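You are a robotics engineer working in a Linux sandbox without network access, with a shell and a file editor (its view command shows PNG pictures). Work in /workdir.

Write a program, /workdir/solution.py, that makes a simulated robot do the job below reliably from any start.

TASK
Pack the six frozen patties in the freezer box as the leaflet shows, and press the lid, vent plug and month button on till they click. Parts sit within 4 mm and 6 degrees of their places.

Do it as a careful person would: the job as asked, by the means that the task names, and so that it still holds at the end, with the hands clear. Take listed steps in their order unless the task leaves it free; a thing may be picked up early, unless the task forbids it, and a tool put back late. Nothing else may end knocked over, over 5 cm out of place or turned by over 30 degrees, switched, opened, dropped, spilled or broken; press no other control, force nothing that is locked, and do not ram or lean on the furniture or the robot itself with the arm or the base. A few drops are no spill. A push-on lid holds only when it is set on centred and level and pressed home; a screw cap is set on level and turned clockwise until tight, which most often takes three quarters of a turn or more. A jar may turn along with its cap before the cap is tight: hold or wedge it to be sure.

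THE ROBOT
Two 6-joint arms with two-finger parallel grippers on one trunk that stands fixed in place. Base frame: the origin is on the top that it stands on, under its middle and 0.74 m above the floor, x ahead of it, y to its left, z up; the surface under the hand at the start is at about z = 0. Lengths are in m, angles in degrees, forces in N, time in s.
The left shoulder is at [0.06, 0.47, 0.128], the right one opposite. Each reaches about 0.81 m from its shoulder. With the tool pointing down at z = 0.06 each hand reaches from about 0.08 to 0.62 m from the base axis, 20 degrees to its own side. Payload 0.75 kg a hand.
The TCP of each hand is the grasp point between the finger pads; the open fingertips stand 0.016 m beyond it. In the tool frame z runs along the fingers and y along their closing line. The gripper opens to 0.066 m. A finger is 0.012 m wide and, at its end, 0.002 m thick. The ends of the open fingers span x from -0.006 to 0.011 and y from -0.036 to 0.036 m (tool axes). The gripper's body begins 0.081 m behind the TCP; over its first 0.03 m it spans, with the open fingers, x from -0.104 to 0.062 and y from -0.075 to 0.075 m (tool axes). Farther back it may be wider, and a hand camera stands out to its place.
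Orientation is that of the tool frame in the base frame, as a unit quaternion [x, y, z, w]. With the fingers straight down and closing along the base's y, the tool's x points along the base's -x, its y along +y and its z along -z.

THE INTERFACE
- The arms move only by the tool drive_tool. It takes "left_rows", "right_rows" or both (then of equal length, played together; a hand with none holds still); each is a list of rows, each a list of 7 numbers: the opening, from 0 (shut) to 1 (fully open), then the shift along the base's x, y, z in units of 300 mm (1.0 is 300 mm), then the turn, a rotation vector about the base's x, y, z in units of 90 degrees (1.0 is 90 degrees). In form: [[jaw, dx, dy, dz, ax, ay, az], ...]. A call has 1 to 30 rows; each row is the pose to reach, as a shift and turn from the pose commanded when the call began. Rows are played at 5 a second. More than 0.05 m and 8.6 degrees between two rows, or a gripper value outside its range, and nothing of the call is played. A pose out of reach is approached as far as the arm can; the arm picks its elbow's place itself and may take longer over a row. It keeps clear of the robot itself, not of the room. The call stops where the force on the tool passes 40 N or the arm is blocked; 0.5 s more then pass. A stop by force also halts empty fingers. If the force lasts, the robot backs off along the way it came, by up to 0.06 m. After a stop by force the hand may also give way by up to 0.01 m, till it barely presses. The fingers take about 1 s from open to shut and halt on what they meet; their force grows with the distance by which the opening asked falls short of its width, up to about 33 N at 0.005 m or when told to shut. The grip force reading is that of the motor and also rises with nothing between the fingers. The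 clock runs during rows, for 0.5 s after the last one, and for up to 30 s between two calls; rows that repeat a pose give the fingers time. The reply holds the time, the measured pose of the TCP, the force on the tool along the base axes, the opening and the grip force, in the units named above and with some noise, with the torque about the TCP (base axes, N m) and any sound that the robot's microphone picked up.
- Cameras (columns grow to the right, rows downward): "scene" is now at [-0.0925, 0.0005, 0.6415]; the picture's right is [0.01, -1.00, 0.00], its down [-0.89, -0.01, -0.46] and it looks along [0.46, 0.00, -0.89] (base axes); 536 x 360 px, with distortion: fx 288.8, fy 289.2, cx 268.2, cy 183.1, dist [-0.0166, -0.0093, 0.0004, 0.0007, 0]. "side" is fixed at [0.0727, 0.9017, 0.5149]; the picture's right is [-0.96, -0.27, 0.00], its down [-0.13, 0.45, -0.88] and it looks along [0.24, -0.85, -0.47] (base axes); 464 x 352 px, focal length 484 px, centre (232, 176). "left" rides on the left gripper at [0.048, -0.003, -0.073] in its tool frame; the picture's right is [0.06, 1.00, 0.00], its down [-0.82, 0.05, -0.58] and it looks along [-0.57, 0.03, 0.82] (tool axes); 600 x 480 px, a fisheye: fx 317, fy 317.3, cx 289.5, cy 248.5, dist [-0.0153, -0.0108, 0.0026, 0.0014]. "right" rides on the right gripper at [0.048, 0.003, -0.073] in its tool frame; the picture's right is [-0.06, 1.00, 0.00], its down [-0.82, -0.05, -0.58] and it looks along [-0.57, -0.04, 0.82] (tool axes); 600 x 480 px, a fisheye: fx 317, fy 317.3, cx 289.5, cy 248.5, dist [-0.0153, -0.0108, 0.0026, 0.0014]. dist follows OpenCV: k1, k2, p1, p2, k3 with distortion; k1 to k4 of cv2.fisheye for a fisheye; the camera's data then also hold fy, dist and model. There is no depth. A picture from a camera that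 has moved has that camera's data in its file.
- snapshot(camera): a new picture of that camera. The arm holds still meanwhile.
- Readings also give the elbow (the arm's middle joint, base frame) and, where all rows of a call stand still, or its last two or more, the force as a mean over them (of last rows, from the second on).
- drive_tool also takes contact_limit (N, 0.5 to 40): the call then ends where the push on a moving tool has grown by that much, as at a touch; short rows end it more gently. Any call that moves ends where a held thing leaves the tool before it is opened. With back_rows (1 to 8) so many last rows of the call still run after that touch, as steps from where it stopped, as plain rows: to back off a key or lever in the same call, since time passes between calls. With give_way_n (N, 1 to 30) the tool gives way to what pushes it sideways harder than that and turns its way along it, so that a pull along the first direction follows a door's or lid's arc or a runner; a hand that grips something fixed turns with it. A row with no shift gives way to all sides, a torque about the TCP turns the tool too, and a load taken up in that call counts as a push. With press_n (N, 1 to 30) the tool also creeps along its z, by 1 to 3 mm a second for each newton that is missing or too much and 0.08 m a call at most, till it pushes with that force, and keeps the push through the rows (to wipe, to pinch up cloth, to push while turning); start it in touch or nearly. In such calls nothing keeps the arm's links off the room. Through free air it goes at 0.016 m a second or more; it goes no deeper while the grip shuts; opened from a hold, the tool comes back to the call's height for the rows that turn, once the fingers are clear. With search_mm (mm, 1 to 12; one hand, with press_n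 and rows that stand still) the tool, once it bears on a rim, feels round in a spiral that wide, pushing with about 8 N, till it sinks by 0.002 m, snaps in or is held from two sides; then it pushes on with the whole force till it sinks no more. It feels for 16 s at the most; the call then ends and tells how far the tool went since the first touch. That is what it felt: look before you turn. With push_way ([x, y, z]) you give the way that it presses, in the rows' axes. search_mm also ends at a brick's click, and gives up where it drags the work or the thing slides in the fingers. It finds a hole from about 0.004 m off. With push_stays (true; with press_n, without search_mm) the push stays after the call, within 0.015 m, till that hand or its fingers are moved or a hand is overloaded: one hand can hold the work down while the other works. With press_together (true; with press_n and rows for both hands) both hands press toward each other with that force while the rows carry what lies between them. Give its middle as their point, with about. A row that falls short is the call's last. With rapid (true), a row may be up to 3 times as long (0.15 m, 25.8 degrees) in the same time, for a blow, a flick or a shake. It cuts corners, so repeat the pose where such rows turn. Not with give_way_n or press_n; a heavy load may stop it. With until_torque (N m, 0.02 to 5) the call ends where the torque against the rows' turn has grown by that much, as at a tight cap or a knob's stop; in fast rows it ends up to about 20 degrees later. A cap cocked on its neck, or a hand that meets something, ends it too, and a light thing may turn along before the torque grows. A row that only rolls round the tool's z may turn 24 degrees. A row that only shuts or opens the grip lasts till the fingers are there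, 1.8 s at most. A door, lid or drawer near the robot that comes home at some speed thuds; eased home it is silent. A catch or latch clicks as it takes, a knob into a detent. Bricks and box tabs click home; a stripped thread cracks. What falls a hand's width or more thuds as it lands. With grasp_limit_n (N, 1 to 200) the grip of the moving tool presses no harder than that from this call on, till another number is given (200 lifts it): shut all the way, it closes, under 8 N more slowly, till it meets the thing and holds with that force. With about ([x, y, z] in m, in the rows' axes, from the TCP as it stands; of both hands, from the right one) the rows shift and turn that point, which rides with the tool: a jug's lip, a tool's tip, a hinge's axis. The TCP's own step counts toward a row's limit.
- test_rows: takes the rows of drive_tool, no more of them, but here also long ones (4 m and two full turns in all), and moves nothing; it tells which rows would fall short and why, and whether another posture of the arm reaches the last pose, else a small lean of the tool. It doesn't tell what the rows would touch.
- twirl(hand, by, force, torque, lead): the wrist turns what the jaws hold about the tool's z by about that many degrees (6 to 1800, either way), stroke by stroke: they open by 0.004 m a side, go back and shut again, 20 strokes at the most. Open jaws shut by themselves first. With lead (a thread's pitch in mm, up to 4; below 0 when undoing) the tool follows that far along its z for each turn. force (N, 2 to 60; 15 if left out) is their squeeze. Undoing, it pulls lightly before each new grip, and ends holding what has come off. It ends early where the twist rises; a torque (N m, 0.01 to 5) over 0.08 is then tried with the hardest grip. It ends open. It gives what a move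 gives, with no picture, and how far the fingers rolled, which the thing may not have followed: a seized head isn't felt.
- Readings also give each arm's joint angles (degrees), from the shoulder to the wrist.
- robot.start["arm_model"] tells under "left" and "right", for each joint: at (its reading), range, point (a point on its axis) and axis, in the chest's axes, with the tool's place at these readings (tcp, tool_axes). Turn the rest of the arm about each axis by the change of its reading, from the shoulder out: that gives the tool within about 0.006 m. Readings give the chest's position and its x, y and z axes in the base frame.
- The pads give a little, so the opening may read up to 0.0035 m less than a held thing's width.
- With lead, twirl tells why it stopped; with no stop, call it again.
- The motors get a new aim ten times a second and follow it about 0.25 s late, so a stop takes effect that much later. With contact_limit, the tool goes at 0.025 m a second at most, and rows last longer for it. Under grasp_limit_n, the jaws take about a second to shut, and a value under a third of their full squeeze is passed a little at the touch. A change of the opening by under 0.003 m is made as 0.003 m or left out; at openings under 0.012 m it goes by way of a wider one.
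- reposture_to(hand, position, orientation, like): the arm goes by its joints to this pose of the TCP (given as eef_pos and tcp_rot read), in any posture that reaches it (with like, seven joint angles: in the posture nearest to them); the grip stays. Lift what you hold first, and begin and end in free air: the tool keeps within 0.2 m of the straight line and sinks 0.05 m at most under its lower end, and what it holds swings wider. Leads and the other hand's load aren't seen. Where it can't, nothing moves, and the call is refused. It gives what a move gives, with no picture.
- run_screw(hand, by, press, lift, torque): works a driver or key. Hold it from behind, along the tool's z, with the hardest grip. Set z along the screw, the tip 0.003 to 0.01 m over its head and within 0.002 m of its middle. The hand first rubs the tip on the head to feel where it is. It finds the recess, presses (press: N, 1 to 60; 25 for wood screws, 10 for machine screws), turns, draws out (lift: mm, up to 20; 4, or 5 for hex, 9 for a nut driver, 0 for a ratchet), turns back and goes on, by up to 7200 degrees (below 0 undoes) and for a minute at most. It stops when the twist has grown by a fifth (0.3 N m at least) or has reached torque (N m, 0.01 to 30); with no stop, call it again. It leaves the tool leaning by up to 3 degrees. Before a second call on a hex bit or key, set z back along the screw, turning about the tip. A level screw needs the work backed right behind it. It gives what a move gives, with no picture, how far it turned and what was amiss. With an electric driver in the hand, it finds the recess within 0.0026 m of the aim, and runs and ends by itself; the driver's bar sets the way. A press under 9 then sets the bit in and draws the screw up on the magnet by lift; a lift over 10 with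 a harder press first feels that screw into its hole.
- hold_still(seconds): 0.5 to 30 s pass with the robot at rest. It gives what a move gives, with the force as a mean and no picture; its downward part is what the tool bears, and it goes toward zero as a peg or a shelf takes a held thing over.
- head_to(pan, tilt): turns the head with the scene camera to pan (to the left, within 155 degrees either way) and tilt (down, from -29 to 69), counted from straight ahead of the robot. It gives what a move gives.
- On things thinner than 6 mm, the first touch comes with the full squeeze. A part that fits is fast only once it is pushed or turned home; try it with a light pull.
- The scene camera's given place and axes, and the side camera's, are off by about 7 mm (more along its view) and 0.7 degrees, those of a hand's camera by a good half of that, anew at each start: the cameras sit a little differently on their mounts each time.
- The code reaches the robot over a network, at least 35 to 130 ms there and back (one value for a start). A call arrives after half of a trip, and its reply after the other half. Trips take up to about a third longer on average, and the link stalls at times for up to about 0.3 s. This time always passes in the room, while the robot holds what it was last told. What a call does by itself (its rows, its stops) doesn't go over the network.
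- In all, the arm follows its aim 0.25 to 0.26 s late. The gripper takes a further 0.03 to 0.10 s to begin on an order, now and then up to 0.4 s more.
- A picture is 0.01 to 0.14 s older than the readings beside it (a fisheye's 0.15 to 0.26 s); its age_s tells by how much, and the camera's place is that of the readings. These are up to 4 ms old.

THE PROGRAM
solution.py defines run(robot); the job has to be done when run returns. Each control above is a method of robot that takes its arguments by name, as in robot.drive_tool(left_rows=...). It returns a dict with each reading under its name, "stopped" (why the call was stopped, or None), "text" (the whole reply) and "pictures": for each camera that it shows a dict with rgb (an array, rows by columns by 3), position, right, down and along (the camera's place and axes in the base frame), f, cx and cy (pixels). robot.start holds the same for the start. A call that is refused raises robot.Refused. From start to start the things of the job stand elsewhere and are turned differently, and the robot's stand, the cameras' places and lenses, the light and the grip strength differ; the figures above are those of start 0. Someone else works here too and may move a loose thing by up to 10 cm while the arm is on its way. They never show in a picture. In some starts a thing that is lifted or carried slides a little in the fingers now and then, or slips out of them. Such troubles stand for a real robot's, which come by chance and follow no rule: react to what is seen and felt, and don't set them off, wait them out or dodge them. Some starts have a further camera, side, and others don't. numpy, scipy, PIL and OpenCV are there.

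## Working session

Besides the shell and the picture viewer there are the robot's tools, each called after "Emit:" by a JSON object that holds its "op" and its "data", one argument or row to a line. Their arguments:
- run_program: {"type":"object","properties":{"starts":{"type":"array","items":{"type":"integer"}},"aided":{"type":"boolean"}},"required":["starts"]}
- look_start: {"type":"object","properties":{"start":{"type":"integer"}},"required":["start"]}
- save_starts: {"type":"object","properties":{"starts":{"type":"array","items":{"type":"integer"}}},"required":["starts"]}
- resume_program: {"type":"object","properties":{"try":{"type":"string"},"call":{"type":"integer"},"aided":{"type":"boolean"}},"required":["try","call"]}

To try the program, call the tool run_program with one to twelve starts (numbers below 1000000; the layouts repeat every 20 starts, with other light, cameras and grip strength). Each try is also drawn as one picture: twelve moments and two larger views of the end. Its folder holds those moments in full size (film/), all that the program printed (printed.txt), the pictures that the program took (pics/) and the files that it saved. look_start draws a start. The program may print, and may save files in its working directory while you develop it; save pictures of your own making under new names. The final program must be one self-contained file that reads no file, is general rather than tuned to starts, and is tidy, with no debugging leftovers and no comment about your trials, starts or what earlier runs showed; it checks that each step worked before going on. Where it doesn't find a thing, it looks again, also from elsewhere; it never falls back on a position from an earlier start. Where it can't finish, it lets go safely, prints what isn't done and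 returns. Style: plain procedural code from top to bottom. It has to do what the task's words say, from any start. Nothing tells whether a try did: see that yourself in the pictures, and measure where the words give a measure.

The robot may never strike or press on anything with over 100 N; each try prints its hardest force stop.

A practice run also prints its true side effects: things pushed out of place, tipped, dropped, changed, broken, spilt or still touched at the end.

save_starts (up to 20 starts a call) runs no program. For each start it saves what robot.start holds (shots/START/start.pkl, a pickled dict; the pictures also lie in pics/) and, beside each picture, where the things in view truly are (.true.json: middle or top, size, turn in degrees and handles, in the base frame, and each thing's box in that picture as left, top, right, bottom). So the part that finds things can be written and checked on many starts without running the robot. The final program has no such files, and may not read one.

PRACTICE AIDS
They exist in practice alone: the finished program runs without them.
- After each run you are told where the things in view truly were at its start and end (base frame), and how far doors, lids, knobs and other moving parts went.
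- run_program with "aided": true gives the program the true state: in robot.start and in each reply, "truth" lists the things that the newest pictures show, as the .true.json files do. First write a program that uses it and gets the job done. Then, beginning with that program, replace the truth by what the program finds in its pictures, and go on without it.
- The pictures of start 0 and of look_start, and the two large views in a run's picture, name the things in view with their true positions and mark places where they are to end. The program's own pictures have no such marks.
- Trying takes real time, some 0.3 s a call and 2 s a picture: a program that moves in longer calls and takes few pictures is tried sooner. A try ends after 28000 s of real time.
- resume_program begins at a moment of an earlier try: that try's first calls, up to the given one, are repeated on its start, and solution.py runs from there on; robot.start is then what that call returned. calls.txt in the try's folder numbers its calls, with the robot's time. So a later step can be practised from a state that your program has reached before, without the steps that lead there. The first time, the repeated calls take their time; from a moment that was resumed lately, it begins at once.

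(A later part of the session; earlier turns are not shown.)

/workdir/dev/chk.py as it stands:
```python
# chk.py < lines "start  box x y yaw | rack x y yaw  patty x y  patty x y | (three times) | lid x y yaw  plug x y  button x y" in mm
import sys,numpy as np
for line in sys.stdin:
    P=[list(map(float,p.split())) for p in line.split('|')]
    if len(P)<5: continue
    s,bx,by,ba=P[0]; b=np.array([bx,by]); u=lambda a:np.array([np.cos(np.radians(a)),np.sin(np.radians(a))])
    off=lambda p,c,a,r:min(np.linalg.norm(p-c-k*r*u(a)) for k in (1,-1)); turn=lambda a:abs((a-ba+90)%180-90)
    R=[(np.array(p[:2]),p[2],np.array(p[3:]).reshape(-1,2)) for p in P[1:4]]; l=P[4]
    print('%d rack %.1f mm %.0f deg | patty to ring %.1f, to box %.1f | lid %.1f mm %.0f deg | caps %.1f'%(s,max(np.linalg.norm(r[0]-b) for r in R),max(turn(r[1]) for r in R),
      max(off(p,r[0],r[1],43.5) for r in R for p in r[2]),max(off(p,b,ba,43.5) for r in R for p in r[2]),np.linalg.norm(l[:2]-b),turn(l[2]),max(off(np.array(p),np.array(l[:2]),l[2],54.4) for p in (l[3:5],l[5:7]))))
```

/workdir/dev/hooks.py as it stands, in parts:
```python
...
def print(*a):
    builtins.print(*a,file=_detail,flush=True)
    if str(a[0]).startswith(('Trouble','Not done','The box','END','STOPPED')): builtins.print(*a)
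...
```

Emit:
{"op": "run_program", "data": {
  "starts": [3003,3004,3005,3006,3007,3008,3009,3010,3011,3019]
}}

```text
start 3003: the program ran to its end; ended at 1253 s after 699 calls; force stops 0; side effects: none; picture: runs/031_start3003/film.png
truly, at the start (base frame, m): freezer box middle [0.265, 0.182, 0.037], turned 43.0 degrees; patty rack middle [0.294, 0.504, 0.015], turned -90.0 degrees; frozen patty middle [0.232, 0.365, 0.012], turned -90.0 degrees; frozen patty middle [0.332, 0.366, 0.012], turned 40.0 degrees; patty rack middle [0.431, 0.505, 0.015], turned -90.0 degrees; frozen patty middle [0.432, 0.366, 0.012], turned -20.0 degrees; frozen patty middle [0.233, -0.073, 0.012], turned 110.0 degrees; patty rack middle [0.293, -0.212, 0.015], turned -90.0 degrees; frozen patty middle [0.333, -0.072, 0.012], turned 50.0 degrees; frozen patty middle [0.433, -0.072, 0.012], turned -180.0 degrees; freezer box lid middle [0.432, -0.204, 0.019], turned -90.0 degrees; vent plug middle [0.204, 0.421, 0.011], turned -54.0 degrees; month button middle [0.192, -0.256, 0.011], turned -129.0 degrees; red tray middle [0.334, -0.169, 0.006], turned -90.0 degrees; freezer box leaflet middle [0.594, 0.148, 0.133], turned -90.0 degrees; black tray middle [0.331, 0.462, 0.006], turned -90.0 degrees
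truly, at the end (base frame, m): freezer box middle [0.188, 0.041, 0.037], turned -2.0 degrees; patty rack middle [0.187, 0.041, 0.015], turned 178.0 degrees; frozen patty middle [0.145, 0.042, 0.016], turned -30.0 degrees; frozen patty middle [0.23, 0.04, 0.016], turned 100.0 degrees; patty rack middle [0.187, 0.041, 0.037], turned 178.0 degrees; frozen patty middle [0.144, 0.043, 0.038], turned -152.0 degrees; frozen patty middle [0.231, 0.039, 0.038], turned 19.0 degrees; patty rack middle [0.189, 0.041, 0.059], turned -2.0 degrees; frozen patty middle [0.231, 0.038, 0.06], turned -41.0 degrees; frozen patty middle [0.145, 0.042, 0.06], turned 70.0 degrees; freezer box lid middle [0.188, 0.041, 0.08], turned -2.0 degrees; vent plug middle [0.134, 0.043, 0.084], turned -36.0 degrees; month button middle [0.241, 0.039, 0.085], turned -39.0 degrees; black tray middle [0.331, 0.462, 0.006], turned -90.0 degrees; napkin middle [0.324, 0.726, 0.025], its own corners [[0.362, 0.771, 0.001], [0.201, 0.743, 0.008], [0.355, 0.656, 0.036], [0.446, 0.681, 0.002]], 21% lying open; red tray middle [0.334, -0.168, 0.006], turned -90.0 degrees
The box is packed; lid, vent plug and month button have clicked home.

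start 3004: the program ran to its end; ended at 1239 s after 688 calls; force stops 0; side effects: none; picture: runs/031_start3004/film.png
truly, at the start (base frame, m): freezer box middle [0.337, 0.061, 0.037], turned -164.0 degrees; patty rack middle [0.345, 0.458, 0.015], turned -90.0 degrees; frozen patty middle [0.282, 0.319, 0.012], turned -90.0 degrees; frozen patty middle [0.382, 0.319, 0.012], turned 40.0 degrees; patty rack middle [0.482, 0.458, 0.015], turned -90.0 degrees; frozen patty middle [0.482, 0.319, 0.012], turned -20.0 degrees; frozen patty middle [0.282, -0.119, 0.012], turned 110.0 degrees; patty rack middle [0.341, -0.258, 0.015], turned -90.0 degrees; frozen patty middle [0.382, -0.119, 0.012], turned 50.0 degrees; frozen patty middle [0.482, -0.119, 0.012], turned -180.0 degrees; freezer box lid middle [0.48, -0.251, 0.019], turned -90.0 degrees; vent plug middle [0.163, 0.328, 0.007], turned 118.0 degrees; month button middle [0.108, -0.183, 0.007], turned 87.0 degrees; red tray middle [0.382, -0.215, 0.006], turned -90.0 degrees; freezer box leaflet middle [0.643, 0.1, 0.133], turned -90.0 degrees; black tray middle [0.382, 0.415, 0.006], turned -90.0 degrees
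truly, at the end (base frame, m): freezer box middle [0.202, 0.014, 0.037], turned -179.0 degrees; patty rack middle [0.202, 0.013, 0.015], turned -179.0 degrees; frozen patty middle [0.158, 0.013, 0.016], turned 2.0 degrees; frozen patty middle [0.244, 0.013, 0.016], turned 142.0 degrees; patty rack middle [0.203, 0.015, 0.037], turned -179.0 degrees; frozen patty middle [0.158, 0.015, 0.038], turned 80.0 degrees; frozen patty middle [0.245, 0.013, 0.038], turned 23.0 degrees; patty rack middle [0.202, 0.013, 0.059], turned 1.0 degrees; frozen patty middle [0.245, 0.013, 0.06], turned -48.0 degrees; frozen patty middle [0.158, 0.013, 0.06], turned 74.0 degrees; freezer box lid middle [0.202, 0.014, 0.08], turned 1.0 degrees; vent plug middle [0.148, 0.013, 0.084], turned 80.0 degrees; month button middle [0.256, 0.015, 0.085], turned 88.0 degrees; black tray middle [0.382, 0.415, 0.006], turned -90.0 degrees; napkin middle [0.374, 0.676, 0.025], its own corners [[0.411, 0.722, 0.001], [0.25, 0.693, 0.008], [0.405, 0.606, 0.036], [0.496, 0.631, 0.002]], 21% lying open; red tray middle [0.382, -0.215, 0.006], turned -90.0 degrees
The box is packed; lid, vent plug and month button have clicked home.

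start 3005: the program ran to its end; ended at 1320 s after 716 calls; force stops 0; side effects: none; picture: runs/031_start3005/film.png
truly, at the start (base frame, m): freezer box middle [0.234, 0.168, 0.037], turned -174.0 degrees; patty rack middle [0.345, 0.508, 0.015], turned -90.0 degrees; frozen patty middle [0.282, 0.369, 0.012], turned -90.0 degrees; frozen patty middle [0.382, 0.369, 0.012], turned 40.0 degrees; patty rack middle [0.482, 0.508, 0.015], turned -90.0 degrees; frozen patty middle [0.482, 0.369, 0.012], turned -20.0 degrees; frozen patty middle [0.282, -0.069, 0.012], turned 110.0 degrees; patty rack middle [0.341, -0.208, 0.015], turned -90.0 degrees; frozen patty middle [0.382, -0.069, 0.012], turned 50.0 degrees; frozen patty middle [0.482, -0.069, 0.012], turned -180.0 degrees; freezer box lid middle [0.48, -0.201, 0.019], turned -90.0 degrees; vent plug middle [0.163, 0.552, 0.007], turned -19.0 degrees; month button middle [0.106, -0.093, 0.007], turned 158.0 degrees; black tray middle [0.382, 0.465, 0.006], turned -90.0 degrees; red tray middle [0.382, -0.165, 0.006], turned -90.0 degrees; freezer box leaflet middle [0.643, 0.15, 0.133], turned -90.0 degrees
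truly, at the end (base frame, m): freezer box middle [0.175, 0.04, 0.037], turned 176.0 degrees; patty rack middle [0.175, 0.039, 0.015], turned 176.0 degrees; frozen patty middle [0.132, 0.042, 0.016], turned -30.0 degrees; frozen patty middle [0.218, 0.036, 0.016], turned 99.0 degrees; patty rack middle [0.174, 0.04, 0.037], turned 176.0 degrees; frozen patty middle [0.132, 0.044, 0.038], turned 70.0 degrees; frozen patty middle [0.217, 0.037, 0.038], turned 6.0 degrees; patty rack middle [0.175, 0.04, 0.059], turned -4.0 degrees; frozen patty middle [0.218, 0.037, 0.06], turned -24.0 degrees; frozen patty middle [0.132, 0.042, 0.06], turned 86.0 degrees; freezer box lid middle [0.175, 0.04, 0.08], turned -4.0 degrees; vent plug middle [0.121, 0.044, 0.084], turned -140.0 degrees; month button middle [0.229, 0.036, 0.085], turned -56.0 degrees; black tray middle [0.382, 0.465, 0.006], turned -90.0 degrees; napkin middle [0.374, 0.726, 0.025], its own corners [[0.412, 0.771, 0.001], [0.251, 0.743, 0.008], [0.405, 0.656, 0.036], [0.496, 0.681, 0.002]], 21% lying open; red tray middle [0.382, -0.165, 0.006], turned -90.0 degrees
Trouble: the rack is not where it was
The box is packed; lid, vent plug and month button have clicked home.

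start 3006: the program ran to its end; ended at 1238 s after 687 calls; force stops 0; side effects: none; picture: runs/031_start3006/film.png
truly, at the start (base frame, m): freezer box middle [0.179, 0.097, 0.037], turned -179.0 degrees; patty rack middle [0.295, 0.408, 0.015], turned -90.0 degrees; frozen patty middle [0.232, 0.269, 0.012], turned -90.0 degrees; frozen patty middle [0.332, 0.269, 0.012], turned 40.0 degrees; patty rack middle [0.432, 0.408, 0.015], turned -90.0 degrees; frozen patty middle [0.432, 0.269, 0.012], turned -20.0 degrees; frozen patty middle [0.232, -0.169, 0.012], turned 110.0 degrees; patty rack middle [0.291, -0.308, 0.015], turned -90.0 degrees; frozen patty middle [0.332, -0.169, 0.012], turned 50.0 degrees; frozen patty middle [0.432, -0.169, 0.012], turned -180.0 degrees; freezer box lid middle [0.43, -0.301, 0.019], turned -90.0 degrees; vent plug middle [0.196, 0.473, 0.011], turned 135.0 degrees; month button middle [0.111, -0.232, 0.007], turned 1.0 degrees; red tray middle [0.332, -0.265, 0.006], turned -90.0 degrees; freezer box leaflet middle [0.593, 0.05, 0.133], turned -90.0 degrees; black tray middle [0.332, 0.365, 0.006], turned -90.0 degrees
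truly, at the end (base frame, m): freezer box middle [0.199, 0.001, 0.037], turned -179.0 degrees; patty rack middle [0.199, 0.0, 0.015], turned -179.0 degrees; frozen patty middle [0.154, 0.001, 0.016], turned -38.0 degrees; frozen patty middle [0.242, 0.001, 0.016], turned 154.0 degrees; patty rack middle [0.198, 0.0, 0.037], turned -180.0 degrees; frozen patty middle [0.155, 0.001, 0.038], turned -151.0 degrees; frozen patty middle [0.241, 0.002, 0.038], turned 30.0 degrees; patty rack middle [0.199, 0.0, 0.059], turned 0.0 degrees; frozen patty middle [0.241, -0.001, 0.06], turned -40.0 degrees; frozen patty middle [0.155, -0.001, 0.06], turned 70.0 degrees; freezer box lid middle [0.199, 0.001, 0.08], turned -180.0 degrees; vent plug middle [0.253, 0.001, 0.085], turned 155.0 degrees; month button middle [0.145, 0.001, 0.085], turned -11.0 degrees; napkin middle [0.324, 0.626, 0.025], its own corners [[0.362, 0.671, 0.001], [0.201, 0.643, 0.008], [0.355, 0.556, 0.036], [0.446, 0.581, 0.002]], 21% lying open; black tray middle [0.332, 0.365, 0.006], turned -90.0 degrees; red tray middle [0.332, -0.265, 0.006], turned -90.0 degrees
Trouble: the lid slipped out of the fingers
The box is packed; lid, vent plug and month button have clicked home.

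start 3007: the program ran to its end; ended at 1335 s after 756 calls; force stops 0; side effects: none; picture: runs/031_start3007/film.png
truly, at the start (base frame, m): freezer box middle [0.39, -0.014, 0.037], turned 147.0 degrees; patty rack middle [0.345, 0.358, 0.015], turned -90.0 degrees; frozen patty middle [0.282, 0.219, 0.012], turned -90.0 degrees; frozen patty middle [0.382, 0.219, 0.012], turned 40.0 degrees; patty rack middle [0.482, 0.358, 0.015], turned -90.0 degrees; frozen patty middle [0.482, 0.219, 0.012], turned -20.0 degrees; frozen patty middle [0.282, -0.219, 0.012], turned 110.0 degrees; patty rack middle [0.341, -0.358, 0.015], turned -90.0 degrees; frozen patty middle [0.382, -0.219, 0.012], turned 50.0 degrees; frozen patty middle [0.482, -0.219, 0.012], turned -180.0 degrees; freezer box lid middle [0.48, -0.351, 0.019], turned -90.0 degrees; vent plug middle [0.133, 0.262, 0.007], turned -73.0 degrees; month button middle [0.062, -0.22, 0.007], turned -58.0 degrees; red tray middle [0.382, -0.315, 0.006], turned -90.0 degrees; black tray middle [0.382, 0.315, 0.006], turned -90.0 degrees; freezer box leaflet middle [0.643, 0.0, 0.133], turned -90.0 degrees
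truly, at the end (base frame, m): freezer box middle [0.24, 0.001, 0.037], turned -179.0 degrees; patty rack middle [0.241, 0.001, 0.015], turned -179.0 degrees; frozen patty middle [0.199, 0.0, 0.016], turned -28.0 degrees; frozen patty middle [0.283, 0.001, 0.016], turned 102.0 degrees; patty rack middle [0.241, 0.002, 0.037], turned -179.0 degrees; frozen patty middle [0.198, 0.0, 0.038], turned 70.0 degrees; frozen patty middle [0.285, 0.003, 0.038], turned 28.0 degrees; patty rack middle [0.24, 0.001, 0.059], turned 1.0 degrees; frozen patty middle [0.284, 0.0, 0.06], turned -31.0 degrees; frozen patty middle [0.195, -0.001, 0.06], turned 78.0 degrees; freezer box lid middle [0.24, 0.001, 0.08], turned 0.0 degrees; vent plug middle [0.186, 0.0, 0.085], turned -94.0 degrees; month button middle [0.294, 0.001, 0.085], turned -59.0 degrees; napkin middle [0.374, 0.576, 0.025], its own corners [[0.412, 0.621, 0.001], [0.251, 0.593, 0.008], [0.405, 0.506, 0.036], [0.496, 0.531, 0.002]], 21% lying open; red tray middle [0.382, -0.315, 0.006], turned -90.0 degrees; black tray middle [0.382, 0.315, 0.006], turned -90.0 degrees
The box is packed; lid, vent plug and month button have clicked home.

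start 3008: the program ran to its end; ended at 1302 s after 738 calls; force stops 0; side effects: none; picture: runs/031_start3008/film.png
truly, at the start (base frame, m): freezer box middle [0.287, -0.008, 0.037], turned -14.0 degrees; patty rack middle [0.345, 0.358, 0.015], turned -90.0 degrees; frozen patty middle [0.282, 0.219, 0.012], turned -90.0 degrees; frozen patty middle [0.382, 0.219, 0.012], turned 40.0 degrees; patty rack middle [0.482, 0.358, 0.015], turned -90.0 degrees; frozen patty middle [0.482, 0.219, 0.012], turned -20.0 degrees; frozen patty middle [0.282, -0.219, 0.012], turned 110.0 degrees; patty rack middle [0.341, -0.358, 0.015], turned -90.0 degrees; frozen patty middle [0.382, -0.219, 0.012], turned 50.0 degrees; frozen patty middle [0.482, -0.219, 0.012], turned -180.0 degrees; freezer box lid middle [0.48, -0.351, 0.019], turned -90.0 degrees; vent plug middle [0.115, 0.299, 0.007], turned -26.0 degrees; month button middle [0.252, -0.33, 0.011], turned -107.0 degrees; red tray middle [0.382, -0.315, 0.006], turned -90.0 degrees; black tray middle [0.382, 0.315, 0.006], turned -90.0 degrees; freezer box leaflet middle [0.643, 0.0, 0.133], turned -90.0 degrees
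truly, at the end (base frame, m): freezer box middle [0.225, 0.002, 0.037], turned 1.0 degrees; patty rack middle [0.226, 0.002, 0.015], turned -179.0 degrees; frozen patty middle [0.182, 0.001, 0.016], turned -9.0 degrees; frozen patty middle [0.268, 0.003, 0.016], turned 171.0 degrees; patty rack middle [0.224, 0.003, 0.037], turned -178.0 degrees; frozen patty middle [0.182, 0.003, 0.038], turned 71.0 degrees; frozen patty middle [0.267, 0.004, 0.038], turned 30.0 degrees; patty rack middle [0.225, 0.002, 0.059], turned 1.0 degrees; frozen patty middle [0.269, 0.003, 0.06], turned -21.0 degrees; frozen patty middle [0.181, 0.0, 0.06], turned 71.0 degrees; freezer box lid middle [0.225, 0.002, 0.08], turned 1.0 degrees; vent plug middle [0.171, 0.001, 0.084], turned -47.0 degrees; month button middle [0.278, 0.003, 0.085], turned -55.0 degrees; napkin middle [0.374, 0.576, 0.025], its own corners [[0.411, 0.622, 0.001], [0.25, 0.593, 0.008], [0.405, 0.506, 0.036], [0.496, 0.531, 0.002]], 21% lying open; red tray middle [0.382, -0.315, 0.006], turned -90.0 degrees; black tray middle [0.382, 0.315, 0.006], turned -90.0 degrees
The box is packed; lid, vent plug and month button have clicked home.

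start 3009: the program ran to its end; ended at 1463 s after 795 calls; force stops 0; side effects: none; picture: runs/031_start3009/film.png
truly, at the start (base frame, m): freezer box middle [0.238, 0.165, 0.037], turned -123.0 degrees; patty rack middle [0.295, 0.508, 0.015], turned -90.0 degrees; frozen patty middle [0.232, 0.369, 0.012], turned -90.0 degrees; frozen patty middle [0.332, 0.369, 0.012], turned 40.0 degrees; patty rack middle [0.432, 0.508, 0.015], turned -90.0 degrees; frozen patty middle [0.432, 0.369, 0.012], turned -20.0 degrees; frozen patty middle [0.232, -0.069, 0.012], turned 110.0 degrees; patty rack middle [0.291, -0.208, 0.015], turned -90.0 degrees; frozen patty middle [0.332, -0.069, 0.012], turned 50.0 degrees; frozen patty middle [0.432, -0.069, 0.012], turned -180.0 degrees; freezer box lid middle [0.43, -0.201, 0.019], turned -90.0 degrees; vent plug middle [0.2, 0.461, 0.011], turned 12.0 degrees; month button middle [0.09, -0.063, 0.007], turned 50.0 degrees; red tray middle [0.332, -0.165, 0.006], turned -90.0 degrees; freezer box leaflet middle [0.593, 0.15, 0.133], turned -90.0 degrees; black tray middle [0.332, 0.465, 0.006], turned -90.0 degrees
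truly, at the end (base frame, m): freezer box middle [0.204, 0.039, 0.037], turned 179.0 degrees; patty rack middle [0.204, 0.037, 0.015], turned 179.0 degrees; frozen patty middle [0.16, 0.038, 0.016], turned -27.0 degrees; frozen patty middle [0.246, 0.037, 0.016], turned 102.0 degrees; patty rack middle [0.203, 0.04, 0.037], turned 180.0 degrees; frozen patty middle [0.16, 0.04, 0.038], turned 74.0 degrees; frozen patty middle [0.248, 0.04, 0.038], turned 21.0 degrees; patty rack middle [0.204, 0.038, 0.059], turned 179.0 degrees; frozen patty middle [0.159, 0.038, 0.06], turned -51.0 degrees; frozen patty middle [0.247, 0.037, 0.06], turned 79.0 degrees; freezer box lid middle [0.204, 0.039, 0.08], turned -1.0 degrees; vent plug middle [0.15, 0.04, 0.084], turned 22.0 degrees; month button middle [0.258, 0.038, 0.085], turned 169.0 degrees; black tray middle [0.332, 0.465, 0.006], turned -90.0 degrees; napkin middle [0.324, 0.726, 0.025], its own corners [[0.361, 0.772, 0.001], [0.2, 0.743, 0.008], [0.355, 0.656, 0.036], [0.446, 0.681, 0.002]], 21% lying open; red tray middle [0.332, -0.165, 0.006], turned -90.0 degrees
Trouble: the patty slipped out of the fingers
Trouble: the rack is not where it was
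Trouble: the rack slipped out of the fingers
The box is packed; lid, vent plug and month button have clicked home.

start 3010: the program ran to its end; ended at 1304 s after 698 calls; force stops 0; side effects: none; picture: runs/031_start3010/film.png
truly, at the start (base frame, m): freezer box middle [0.174, 0.032, 0.037], turned 63.0 degrees; patty rack middle [0.295, 0.408, 0.015], turned -90.0 degrees; frozen patty middle [0.232, 0.269, 0.012], turned -90.0 degrees; frozen patty middle [0.332, 0.269, 0.012], turned 40.0 degrees; patty rack middle [0.432, 0.408, 0.015], turned -90.0 degrees; frozen patty middle [0.432, 0.269, 0.012], turned -20.0 degrees; frozen patty middle [0.232, -0.169, 0.012], turned 110.0 degrees; patty rack middle [0.291, -0.308, 0.015], turned -90.0 degrees; frozen patty middle [0.332, -0.169, 0.012], turned 50.0 degrees; frozen patty middle [0.432, -0.169, 0.012], turned -180.0 degrees; freezer box lid middle [0.43, -0.301, 0.019], turned -90.0 degrees; vent plug middle [0.213, 0.447, 0.011], turned -5.0 degrees; month button middle [0.006, -0.242, 0.007], turned -15.0 degrees; freezer box leaflet middle [0.593, 0.05, 0.133], turned -90.0 degrees; red tray middle [0.332, -0.265, 0.006], turned -90.0 degrees; black tray middle [0.332, 0.365, 0.006], turned -90.0 degrees
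truly, at the end (base frame, m): freezer box middle [0.203, 0.004, 0.037], turned 3.0 degrees; patty rack middle [0.203, 0.003, 0.015], turned -177.0 degrees; frozen patty middle [0.159, 0.002, 0.016], turned -23.0 degrees; frozen patty middle [0.246, 0.006, 0.016], turned 146.0 degrees; patty rack middle [0.203, 0.004, 0.037], turned -178.0 degrees; frozen patty middle [0.159, 0.003, 0.038], turned 85.0 degrees; frozen patty middle [0.246, 0.004, 0.038], turned 51.0 degrees; patty rack middle [0.204, 0.005, 0.059], turned 3.0 degrees; frozen patty middle [0.246, 0.006, 0.06], turned -29.0 degrees; frozen patty middle [0.16, 0.001, 0.06], turned 71.0 degrees; freezer box lid middle [0.203, 0.004, 0.08], turned 3.0 degrees; vent plug middle [0.149, 0.002, 0.084], turned -79.0 degrees; month button middle [0.257, 0.007, 0.085], turned -24.0 degrees; black tray middle [0.332, 0.365, 0.006], turned -90.0 degrees; napkin middle [0.324, 0.626, 0.025], its own corners [[0.361, 0.672, 0.001], [0.2, 0.643, 0.008], [0.355, 0.556, 0.036], [0.446, 0.581, 0.002]], 21% lying open; red tray middle [0.332, -0.265, 0.006], turned -90.0 degrees
Trouble: the patty is not where it was
The box is packed; lid, vent plug and month button have clicked home.

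start 3011: the program ran to its end; ended at 1232 s after 678 calls; force stops 0; side effects: none; picture: runs/031_start3011/film.png
truly, at the start (base frame, m): freezer box middle [0.182, 0.131, 0.037], turned 51.0 degrees; patty rack middle [0.345, 0.452, 0.015], turned -90.0 degrees; frozen patty middle [0.282, 0.313, 0.012], turned -90.0 degrees; frozen patty middle [0.382, 0.314, 0.012], turned 40.0 degrees; patty rack middle [0.482, 0.453, 0.015], turned -90.0 degrees; frozen patty middle [0.482, 0.314, 0.012], turned -20.0 degrees; frozen patty middle [0.285, -0.125, 0.012], turned 110.0 degrees; patty rack middle [0.344, -0.264, 0.015], turned -90.0 degrees; frozen patty middle [0.385, -0.124, 0.012], turned 50.0 degrees; frozen patty middle [0.485, -0.124, 0.012], turned -180.0 degrees; freezer box lid middle [0.483, -0.256, 0.019], turned -90.0 degrees; vent plug middle [0.118, 0.325, 0.007], turned 176.0 degrees; month button middle [0.127, -0.271, 0.007], turned -13.0 degrees; red tray middle [0.385, -0.221, 0.006], turned -90.0 degrees; freezer box leaflet middle [0.645, 0.096, 0.133], turned -90.0 degrees; black tray middle [0.382, 0.41, 0.006], turned -90.0 degrees
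truly, at the end (base frame, m): freezer box middle [0.233, 0.004, 0.037], turned 2.0 degrees; patty rack middle [0.233, 0.002, 0.015], turned -178.0 degrees; frozen patty middle [0.19, 0.001, 0.016], turned -26.0 degrees; frozen patty middle [0.276, 0.004, 0.016], turned 111.0 degrees; patty rack middle [0.233, 0.003, 0.037], turned -178.0 degrees; frozen patty middle [0.189, 0.002, 0.038], turned 72.0 degrees; frozen patty middle [0.275, 0.002, 0.038], turned 40.0 degrees; patty rack middle [0.233, 0.003, 0.059], turned 2.0 degrees; frozen patty middle [0.276, 0.003, 0.06], turned -28.0 degrees; frozen patty middle [0.189, 0.0, 0.06], turned 92.0 degrees; freezer box lid middle [0.233, 0.004, 0.08], turned 2.0 degrees; vent plug middle [0.179, 0.002, 0.084], turned 158.0 degrees; month button middle [0.287, 0.005, 0.085], turned -11.0 degrees; black tray middle [0.382, 0.41, 0.006], turned -90.0 degrees; napkin middle [0.374, 0.676, 0.025], its own corners [[0.412, 0.721, 0.001], [0.251, 0.693, 0.008], [0.405, 0.606, 0.036], [0.496, 0.631, 0.002]], 21% lying open; red tray middle [0.385, -0.221, 0.006], turned -90.0 degrees
The box is packed; lid, vent plug and month button have clicked home.

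start 3019: the program ran to its end; ended at 1306 s after 750 calls; force stops 0; side effects: none; picture: runs/031_start3019/film.png
truly, at the start (base frame, m): freezer box middle [0.326, 0.088, 0.037], turned 99.0 degrees; patty rack middle [0.345, 0.458, 0.015], turned -90.0 degrees; frozen patty middle [0.282, 0.319, 0.012], turned -90.0 degrees; frozen patty middle [0.382, 0.319, 0.012], turned 40.0 degrees; patty rack middle [0.482, 0.458, 0.015], turned -90.0 degrees; frozen patty middle [0.482, 0.319, 0.012], turned -20.0 degrees; frozen patty middle [0.282, -0.119, 0.012], turned 110.0 degrees; patty rack middle [0.341, -0.258, 0.015], turned -90.0 degrees; frozen patty middle [0.382, -0.119, 0.012], turned 50.0 degrees; frozen patty middle [0.482, -0.119, 0.012], turned -180.0 degrees; freezer box lid middle [0.48, -0.251, 0.019], turned -90.0 degrees; vent plug middle [0.178, 0.481, 0.007], turned -46.0 degrees; month button middle [0.087, -0.269, 0.007], turned -66.0 degrees; red tray middle [0.382, -0.215, 0.006], turned -90.0 degrees; black tray middle [0.382, 0.415, 0.006], turned -90.0 degrees; freezer box leaflet middle [0.643, 0.1, 0.133], turned -90.0 degrees
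truly, at the end (base frame, m): freezer box middle [0.212, 0.008, 0.037], turned -177.0 degrees; patty rack middle [0.213, 0.008, 0.015], turned -176.0 degrees; frozen patty middle [0.171, 0.006, 0.016], turned 6.0 degrees; frozen patty middle [0.257, 0.01, 0.016], turned 126.0 degrees; patty rack middle [0.212, 0.009, 0.037], turned -177.0 degrees; frozen patty middle [0.168, 0.008, 0.038], turned 71.0 degrees; frozen patty middle [0.254, 0.01, 0.038], turned 29.0 degrees; patty rack middle [0.213, 0.009, 0.059], turned 3.0 degrees; frozen patty middle [0.256, 0.01, 0.06], turned -21.0 degrees; frozen patty middle [0.17, 0.006, 0.06], turned 80.0 degrees; freezer box lid middle [0.212, 0.008, 0.08], turned 3.0 degrees; vent plug middle [0.158, 0.005, 0.085], turned -44.0 degrees; month button middle [0.266, 0.012, 0.085], turned -66.0 degrees; black tray middle [0.382, 0.415, 0.006], turned -90.0 degrees; napkin middle [0.374, 0.676, 0.025], its own corners [[0.411, 0.722, 0.001], [0.25, 0.693, 0.008], [0.405, 0.606, 0.036], [0.496, 0.631, 0.002]], 21% lying open; red tray middle [0.382, -0.215, 0.006], turned -90.0 degrees
Trouble: the patty slipped out of the fingers
The box is packed; lid, vent plug and month button have clicked home.
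```

```bash
cd /workdir && cmp solution.py dev/final_v2.py && python3 dev/chk.py <<'EOF'
3003 188 41 -2|187 41 178 145 42 230 40|187 41 178 144 43 231 39|189 41 -2 231 38 145 42|188 41 -2 134 43 241 39
3004 202 14 -179|202 13 -179 158 13 244 13|203 15 -179 158 15 245 13|202 13 1 245 13 158 13|202 14 1 148 13 256 15
3005 175 40 176|175 39 176 132 42 218 36|174 40 176 132 44 217 37|175 40 -4 218 37 132 42|175 40 -4 121 44 229 36
3006 199 1 -179|199 0 -179 154 1 242 1|198 0 -180 155 1 241 2|199 0 0 241 -1 155 -1|199 1 -180 253 1 145 1
3007 240 1 -179|241 1 -179 199 0 283 1|241 2 -179 198 0 285 3|240 1 1 284 0 195 -1|240 1 0 186 0 294 1
3008 225 2 1|226 2 -179 182 1 268 3|224 3 -178 182 3 267 4|225 2 1 269 3 181 0|225 2 1 171 1 278 3
3009 204 39 179|204 37 179 160 38 246 37|203 40 180 160 40 248 40|204 38 179 159 38 247 37|204 39 -1 150 40 258 38
3010 203 4 3|203 3 -177 159 2 246 6|203 4 -178 159 3 246 4|204 5 3 246 6 160 1|203 4 3 149 2 257 7
3011 233 4 2|233 2 -178 190 1 276 4|233 3 -178 189 2 275 2|233 3 2 276 3 189 0|233 4 2 179 2 287 5
3019 212 8 -177|213 8 -176 171 6 257 10|212 9 -177 168 8 254 10|213 9 3 256 10 170 6|212 8 3 158 5 266 12
EOF
ls runs/031_start3009 | head; for d in runs/031_*; do echo $d $(grep -ciE "click|snap" $d/calls.txt); done; head -5 runs/031_start3009/calls.txt | cut -c1-200
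```

```text
3003 rack 1.0 mm 0 deg | patty to ring 2.1, to box 1.6 | lid 0.0 mm 0 deg | caps 1.4
3004 rack 1.4 mm 0 deg | patty to ring 3.1, to box 2.3 | lid 0.0 mm 0 deg | caps 0.4
3005 rack 1.0 mm 0 deg | patty to ring 1.7, to box 1.4 | lid 0.0 mm 0 deg | caps 0.3
3006 rack 1.4 mm 1 deg | patty to ring 2.3, to box 3.1 | lid 0.0 mm 1 deg | caps 0.4
3007 rack 1.4 mm 0 deg | patty to ring 2.0, to box 2.5 | lid 0.0 mm 1 deg | caps 1.1
3008 rack 1.4 mm 1 deg | patty to ring 2.1, to box 1.9 | lid 0.0 mm 0 deg | caps 1.4
3009 rack 2.0 mm 1 deg | patty to ring 1.7, to box 2.3 | lid 0.0 mm 0 deg | caps 0.4
3010 rack 1.4 mm 1 deg | patty to ring 1.9, to box 2.3 | lid 0.0 mm 0 deg | caps 0.9
3011 rack 2.0 mm 0 deg | patty to ring 2.9, to box 3.8 | lid 0.0 mm 0 deg | caps 1.0
3019 rack 1.4 mm 1 deg | patty to ring 1.9, to box 2.5 | lid 0.0 mm 0 deg | caps 1.2
calls.txt
film
film.png
pics
printed.txt
solution.py
runs/031_start3003 97
runs/031_start3004 98
runs/031_start3005 104
runs/031_start3006 104
runs/031_start3007 100
runs/031_start3008 99
runs/031_start3009 115
runs/031_start3010 103
runs/031_start3011 96
runs/031_start3019 103
1 3.8 s drive_tool
2 8.2 s drive_tool
3 8.3 s snapshot
4 13.6 s drive_tool
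5 18.8 s drive_tool
```

View /workdir/runs/031_start3009/film.png

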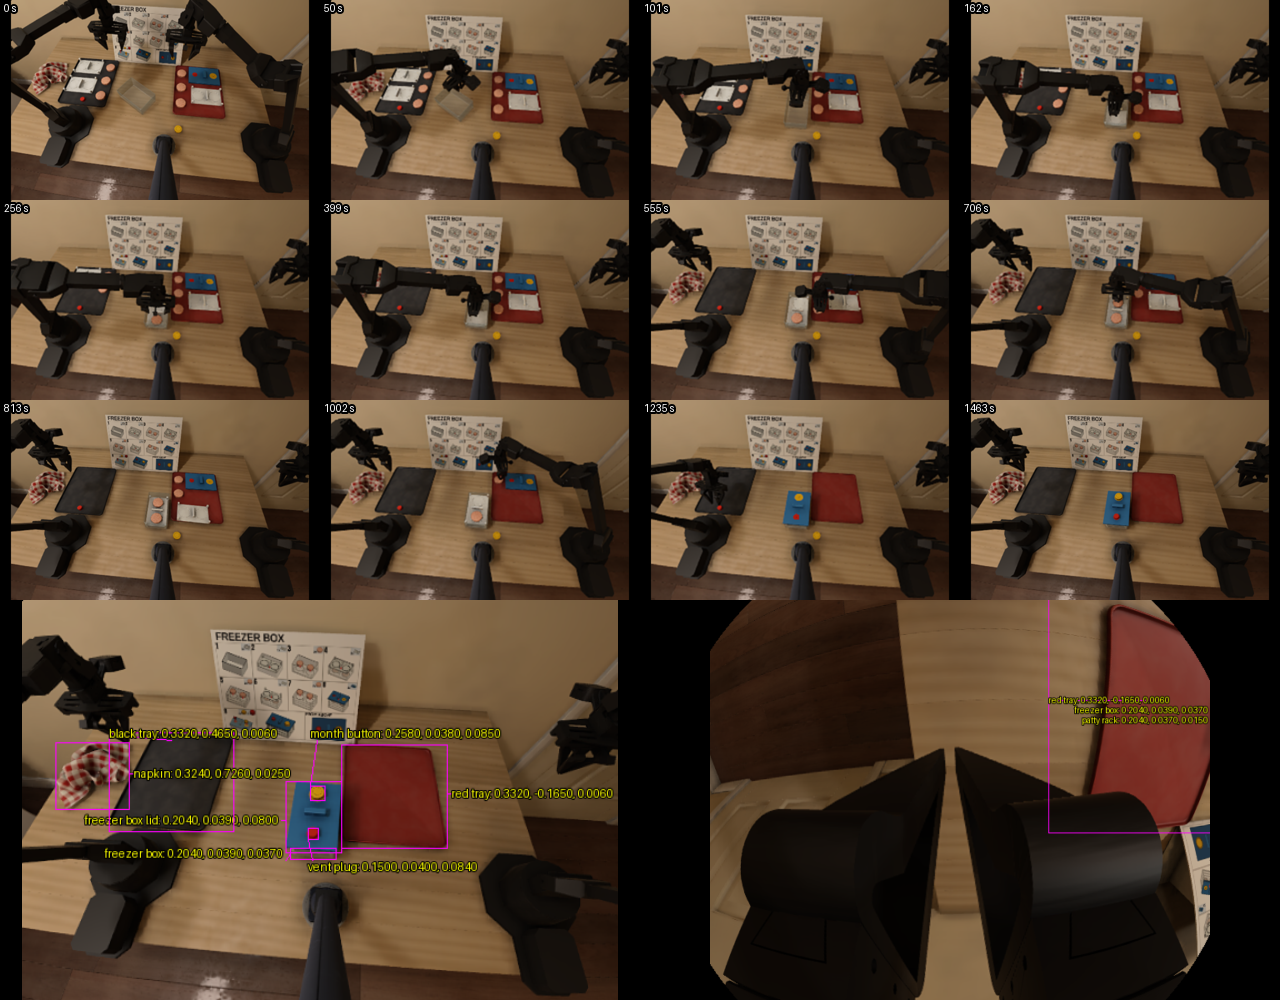

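```bash
cd /workdir && ls runs/031_start3011/film | head -30; ls runs/031_start3011/pics | grep -c true; python3 - <<'EOF'
import re,glob,numpy as np
first=[];seqs=[]
for f in sorted(glob.glob('/workdir/runs/02[2-7]*/detail.txt')):
    cur=[]
    for l in open(f):
        if l.startswith('====='):
            if cur: seqs.append((f.split('/')[-2],cur)); cur=[]
        m=re.match(r'\s+> check_seat off patty \[(.*)\]',l)
        if m: cur.append(np.array(m[1].split(),float))
        if '> drag' in l: cur.append(l.strip()[2:60])
n=np.array([np.linalg.norm(s[0][:2]) for _,s in seqs if not isinstance(s[0],str)])
print(len(n),np.round(np.percentile(n,[25,50,75,90,95,99]),1),[(t,round(float(np.mean(n>t)),2)) for t in (1.4,1.6,1.8,2.0,2.2)])
print('mean first offset',np.mean([s[0] for _,s in seqs],0))
for r,s in seqs:
    if len(s)>1: print(r,' -> '.join(('%s'%np.round(x,1) if not isinstance(x,str) else 'drag') for x in s))
EOF
```

```text
00_0s.png
01_36s.png
02_88s.png
03_131s.png
04_203s.png
05_286s.png
06_442s.png
07_610s.png
08_753s.png
09_884s.png
10_1090s.png
11_1232s.png
0
222 [0.6 1.1 1.8 2.6 3.2 4.5] [(1.4, 0.41), (1.6, 0.32), (1.8, 0.24), (2.0, 0.19), (2.2, 0.17)]
mean first offset [-0.14189189  0.16036036 -0.02072072]
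022_start124 [-2.3 -0.3 -0.7] -> drag -> [-1.3  1.3 -0.6]
022_start124 [-1.5  2.6 -0.3] -> drag -> [-0.5  1.  -0.1]
022_start125 [ 4.2  0.5 -1.4] -> drag -> [-3.2 -0.8 -0.9] -> drag -> [-1.2 -0.2 -1.2]
022_start127 [-1.2  2.1 -0.2] -> drag -> [-0.2  0.3 -0.5]
022_start128 [-3.5  0.7 -0.4] -> drag -> [ 0.7  1.3 -0.6]
022_start129 [ 2.   2.7 -0.5] -> drag -> [ 1.4  0.3 -1. ]
022_start130 [-2.5 -0.9  5. ] -> drag -> [ 4.6  0.7 -0.3] -> drag -> [-2.  -0.4  3.2]
022_start131 [-1.2  1.9 -0.5] -> drag -> [ 0.6 -1.6 -0.4]
022_start132 [ 3.   1.3 -0.6] -> drag -> [-4.   0.   0.1] -> drag -> [ 2.9 -1.1 -0.9] -> drag -> [0.3 0.7 0.4]
023_start125 [-2.2  1.5 -0.7] -> drag -> [-1.  -0.1 -0.9]
023_start127 [-2.4 -0.5  4.6] -> drag -> [ 1.5  0.7 -0.1]
023_start129 [-0.2 -2.4 -0.8] -> drag -> [ 0.5 -0.6  0.4]
023_start129 [-1.  -4.5 -0.6] -> drag -> [-0.7 -0.5  0.1]
023_start130 [-0.8  4.  -0.5] -> drag -> [-0.4  0.1  0.3]
023_start132 [-0.6  2.8 -0.2] -> drag -> [-0.  -1.  -0.6]
024_start1000 [ 2.3  1.6 -1.6] -> drag -> [ 0.6 -1.1 -1.1]
024_start1000 [-2.6  1.8 -0.5] -> drag -> [-1.4 -0.7 -0.3]
024_start1001 [ 0.6  2.3 -0.4] -> drag -> [ 1.6 -0.3 -0.1]
024_start1002 [ 0.4  2.4 -0.3] -> drag -> [ 0.9 -0.1 -0.2]
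024_start1013 [-2.4 -1.7  0.1] -> drag -> [ 1.9  2.6 -1. ] -> drag -> [ 0.8 -0.9 -1. ]
024_start1013 [ 0.9 -2.4 -0.7] -> drag -> [ 1.2 -0.2 -0.9]
024_start1014 [-4.9 -1.   0.1] -> drag -> [ 1.7 -0.5 -1.2]
024_start1015 [ 1.7 -3.4 -1.2] -> drag -> [ 0.5 -1.2 -1. ]
024_start1016 [ 1.8  1.8 -0.7] -> drag -> [0.1 0.9 0. ]
024_start1019 [-2.5 -1.   5. ] -> drag -> [ 1.6  0.6 -0.3]
024_start1019 [-3.2 -0.4  5.4] -> drag -> [ 2.9  1.3 -0.4] -> drag -> [ 1.6  0.  -0.6]
025_start1023 [ 0.4 -2.2 -0.1] -> drag -> [ 0.3 -1.  -0. ]
025_start1023 [-1.9  1.5  3.5] -> drag -> [ 3.  -1.8 -1.2] -> drag -> [ 1.6 -0.5 -1.3]
025_start1024 [-3.5  0.6  3.9] -> drag -> [-3.4  0.9  4.2] -> drag -> [ 3.  -2.8 -0.6] -> drag -> [ 1.2  0.2 -0.6]
025_start1026 [-0.9  2.3 -0.6] -> drag -> [-0.   0.1 -0.2]
025_start1027 [-2.6 -0.4  5. ] -> drag -> [ 2.7  0.8 -0.3] -> drag -> [ 0.5 -0.5  0.2]
025_start1028 [ 2.5  0.6 -1.4] -> drag -> [-2.4 -1.6 -1.7] -> drag -> [-1.1 -0.1 -0.3]
025_start1029 [ 1.4 -2.9 -1.3] -> drag -> [ 0.2 -0.9 -0.4]
025_start1030 [-1.2 -2.1 -0.7] -> drag -> [-1.5  1.7 -0.4]
025_start1030 [ 0.3  2.6 -1. ] -> drag -> [-0.1  2.8 -0.7] -> drag -> [ 0.4  0.5 -0.5]
027_start2019 [-7.2 17.4 -0.2] -> drag -> [-0.7 -1.6 -1.5]
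027_start2019 [-1.2  1.8 -0.1] -> drag -> [-0.3  0.1  0.2]
027_start2019 [ 1.1 -2.4 -0.5] -> drag -> [ 0.6 -1.8 -0.7]
```

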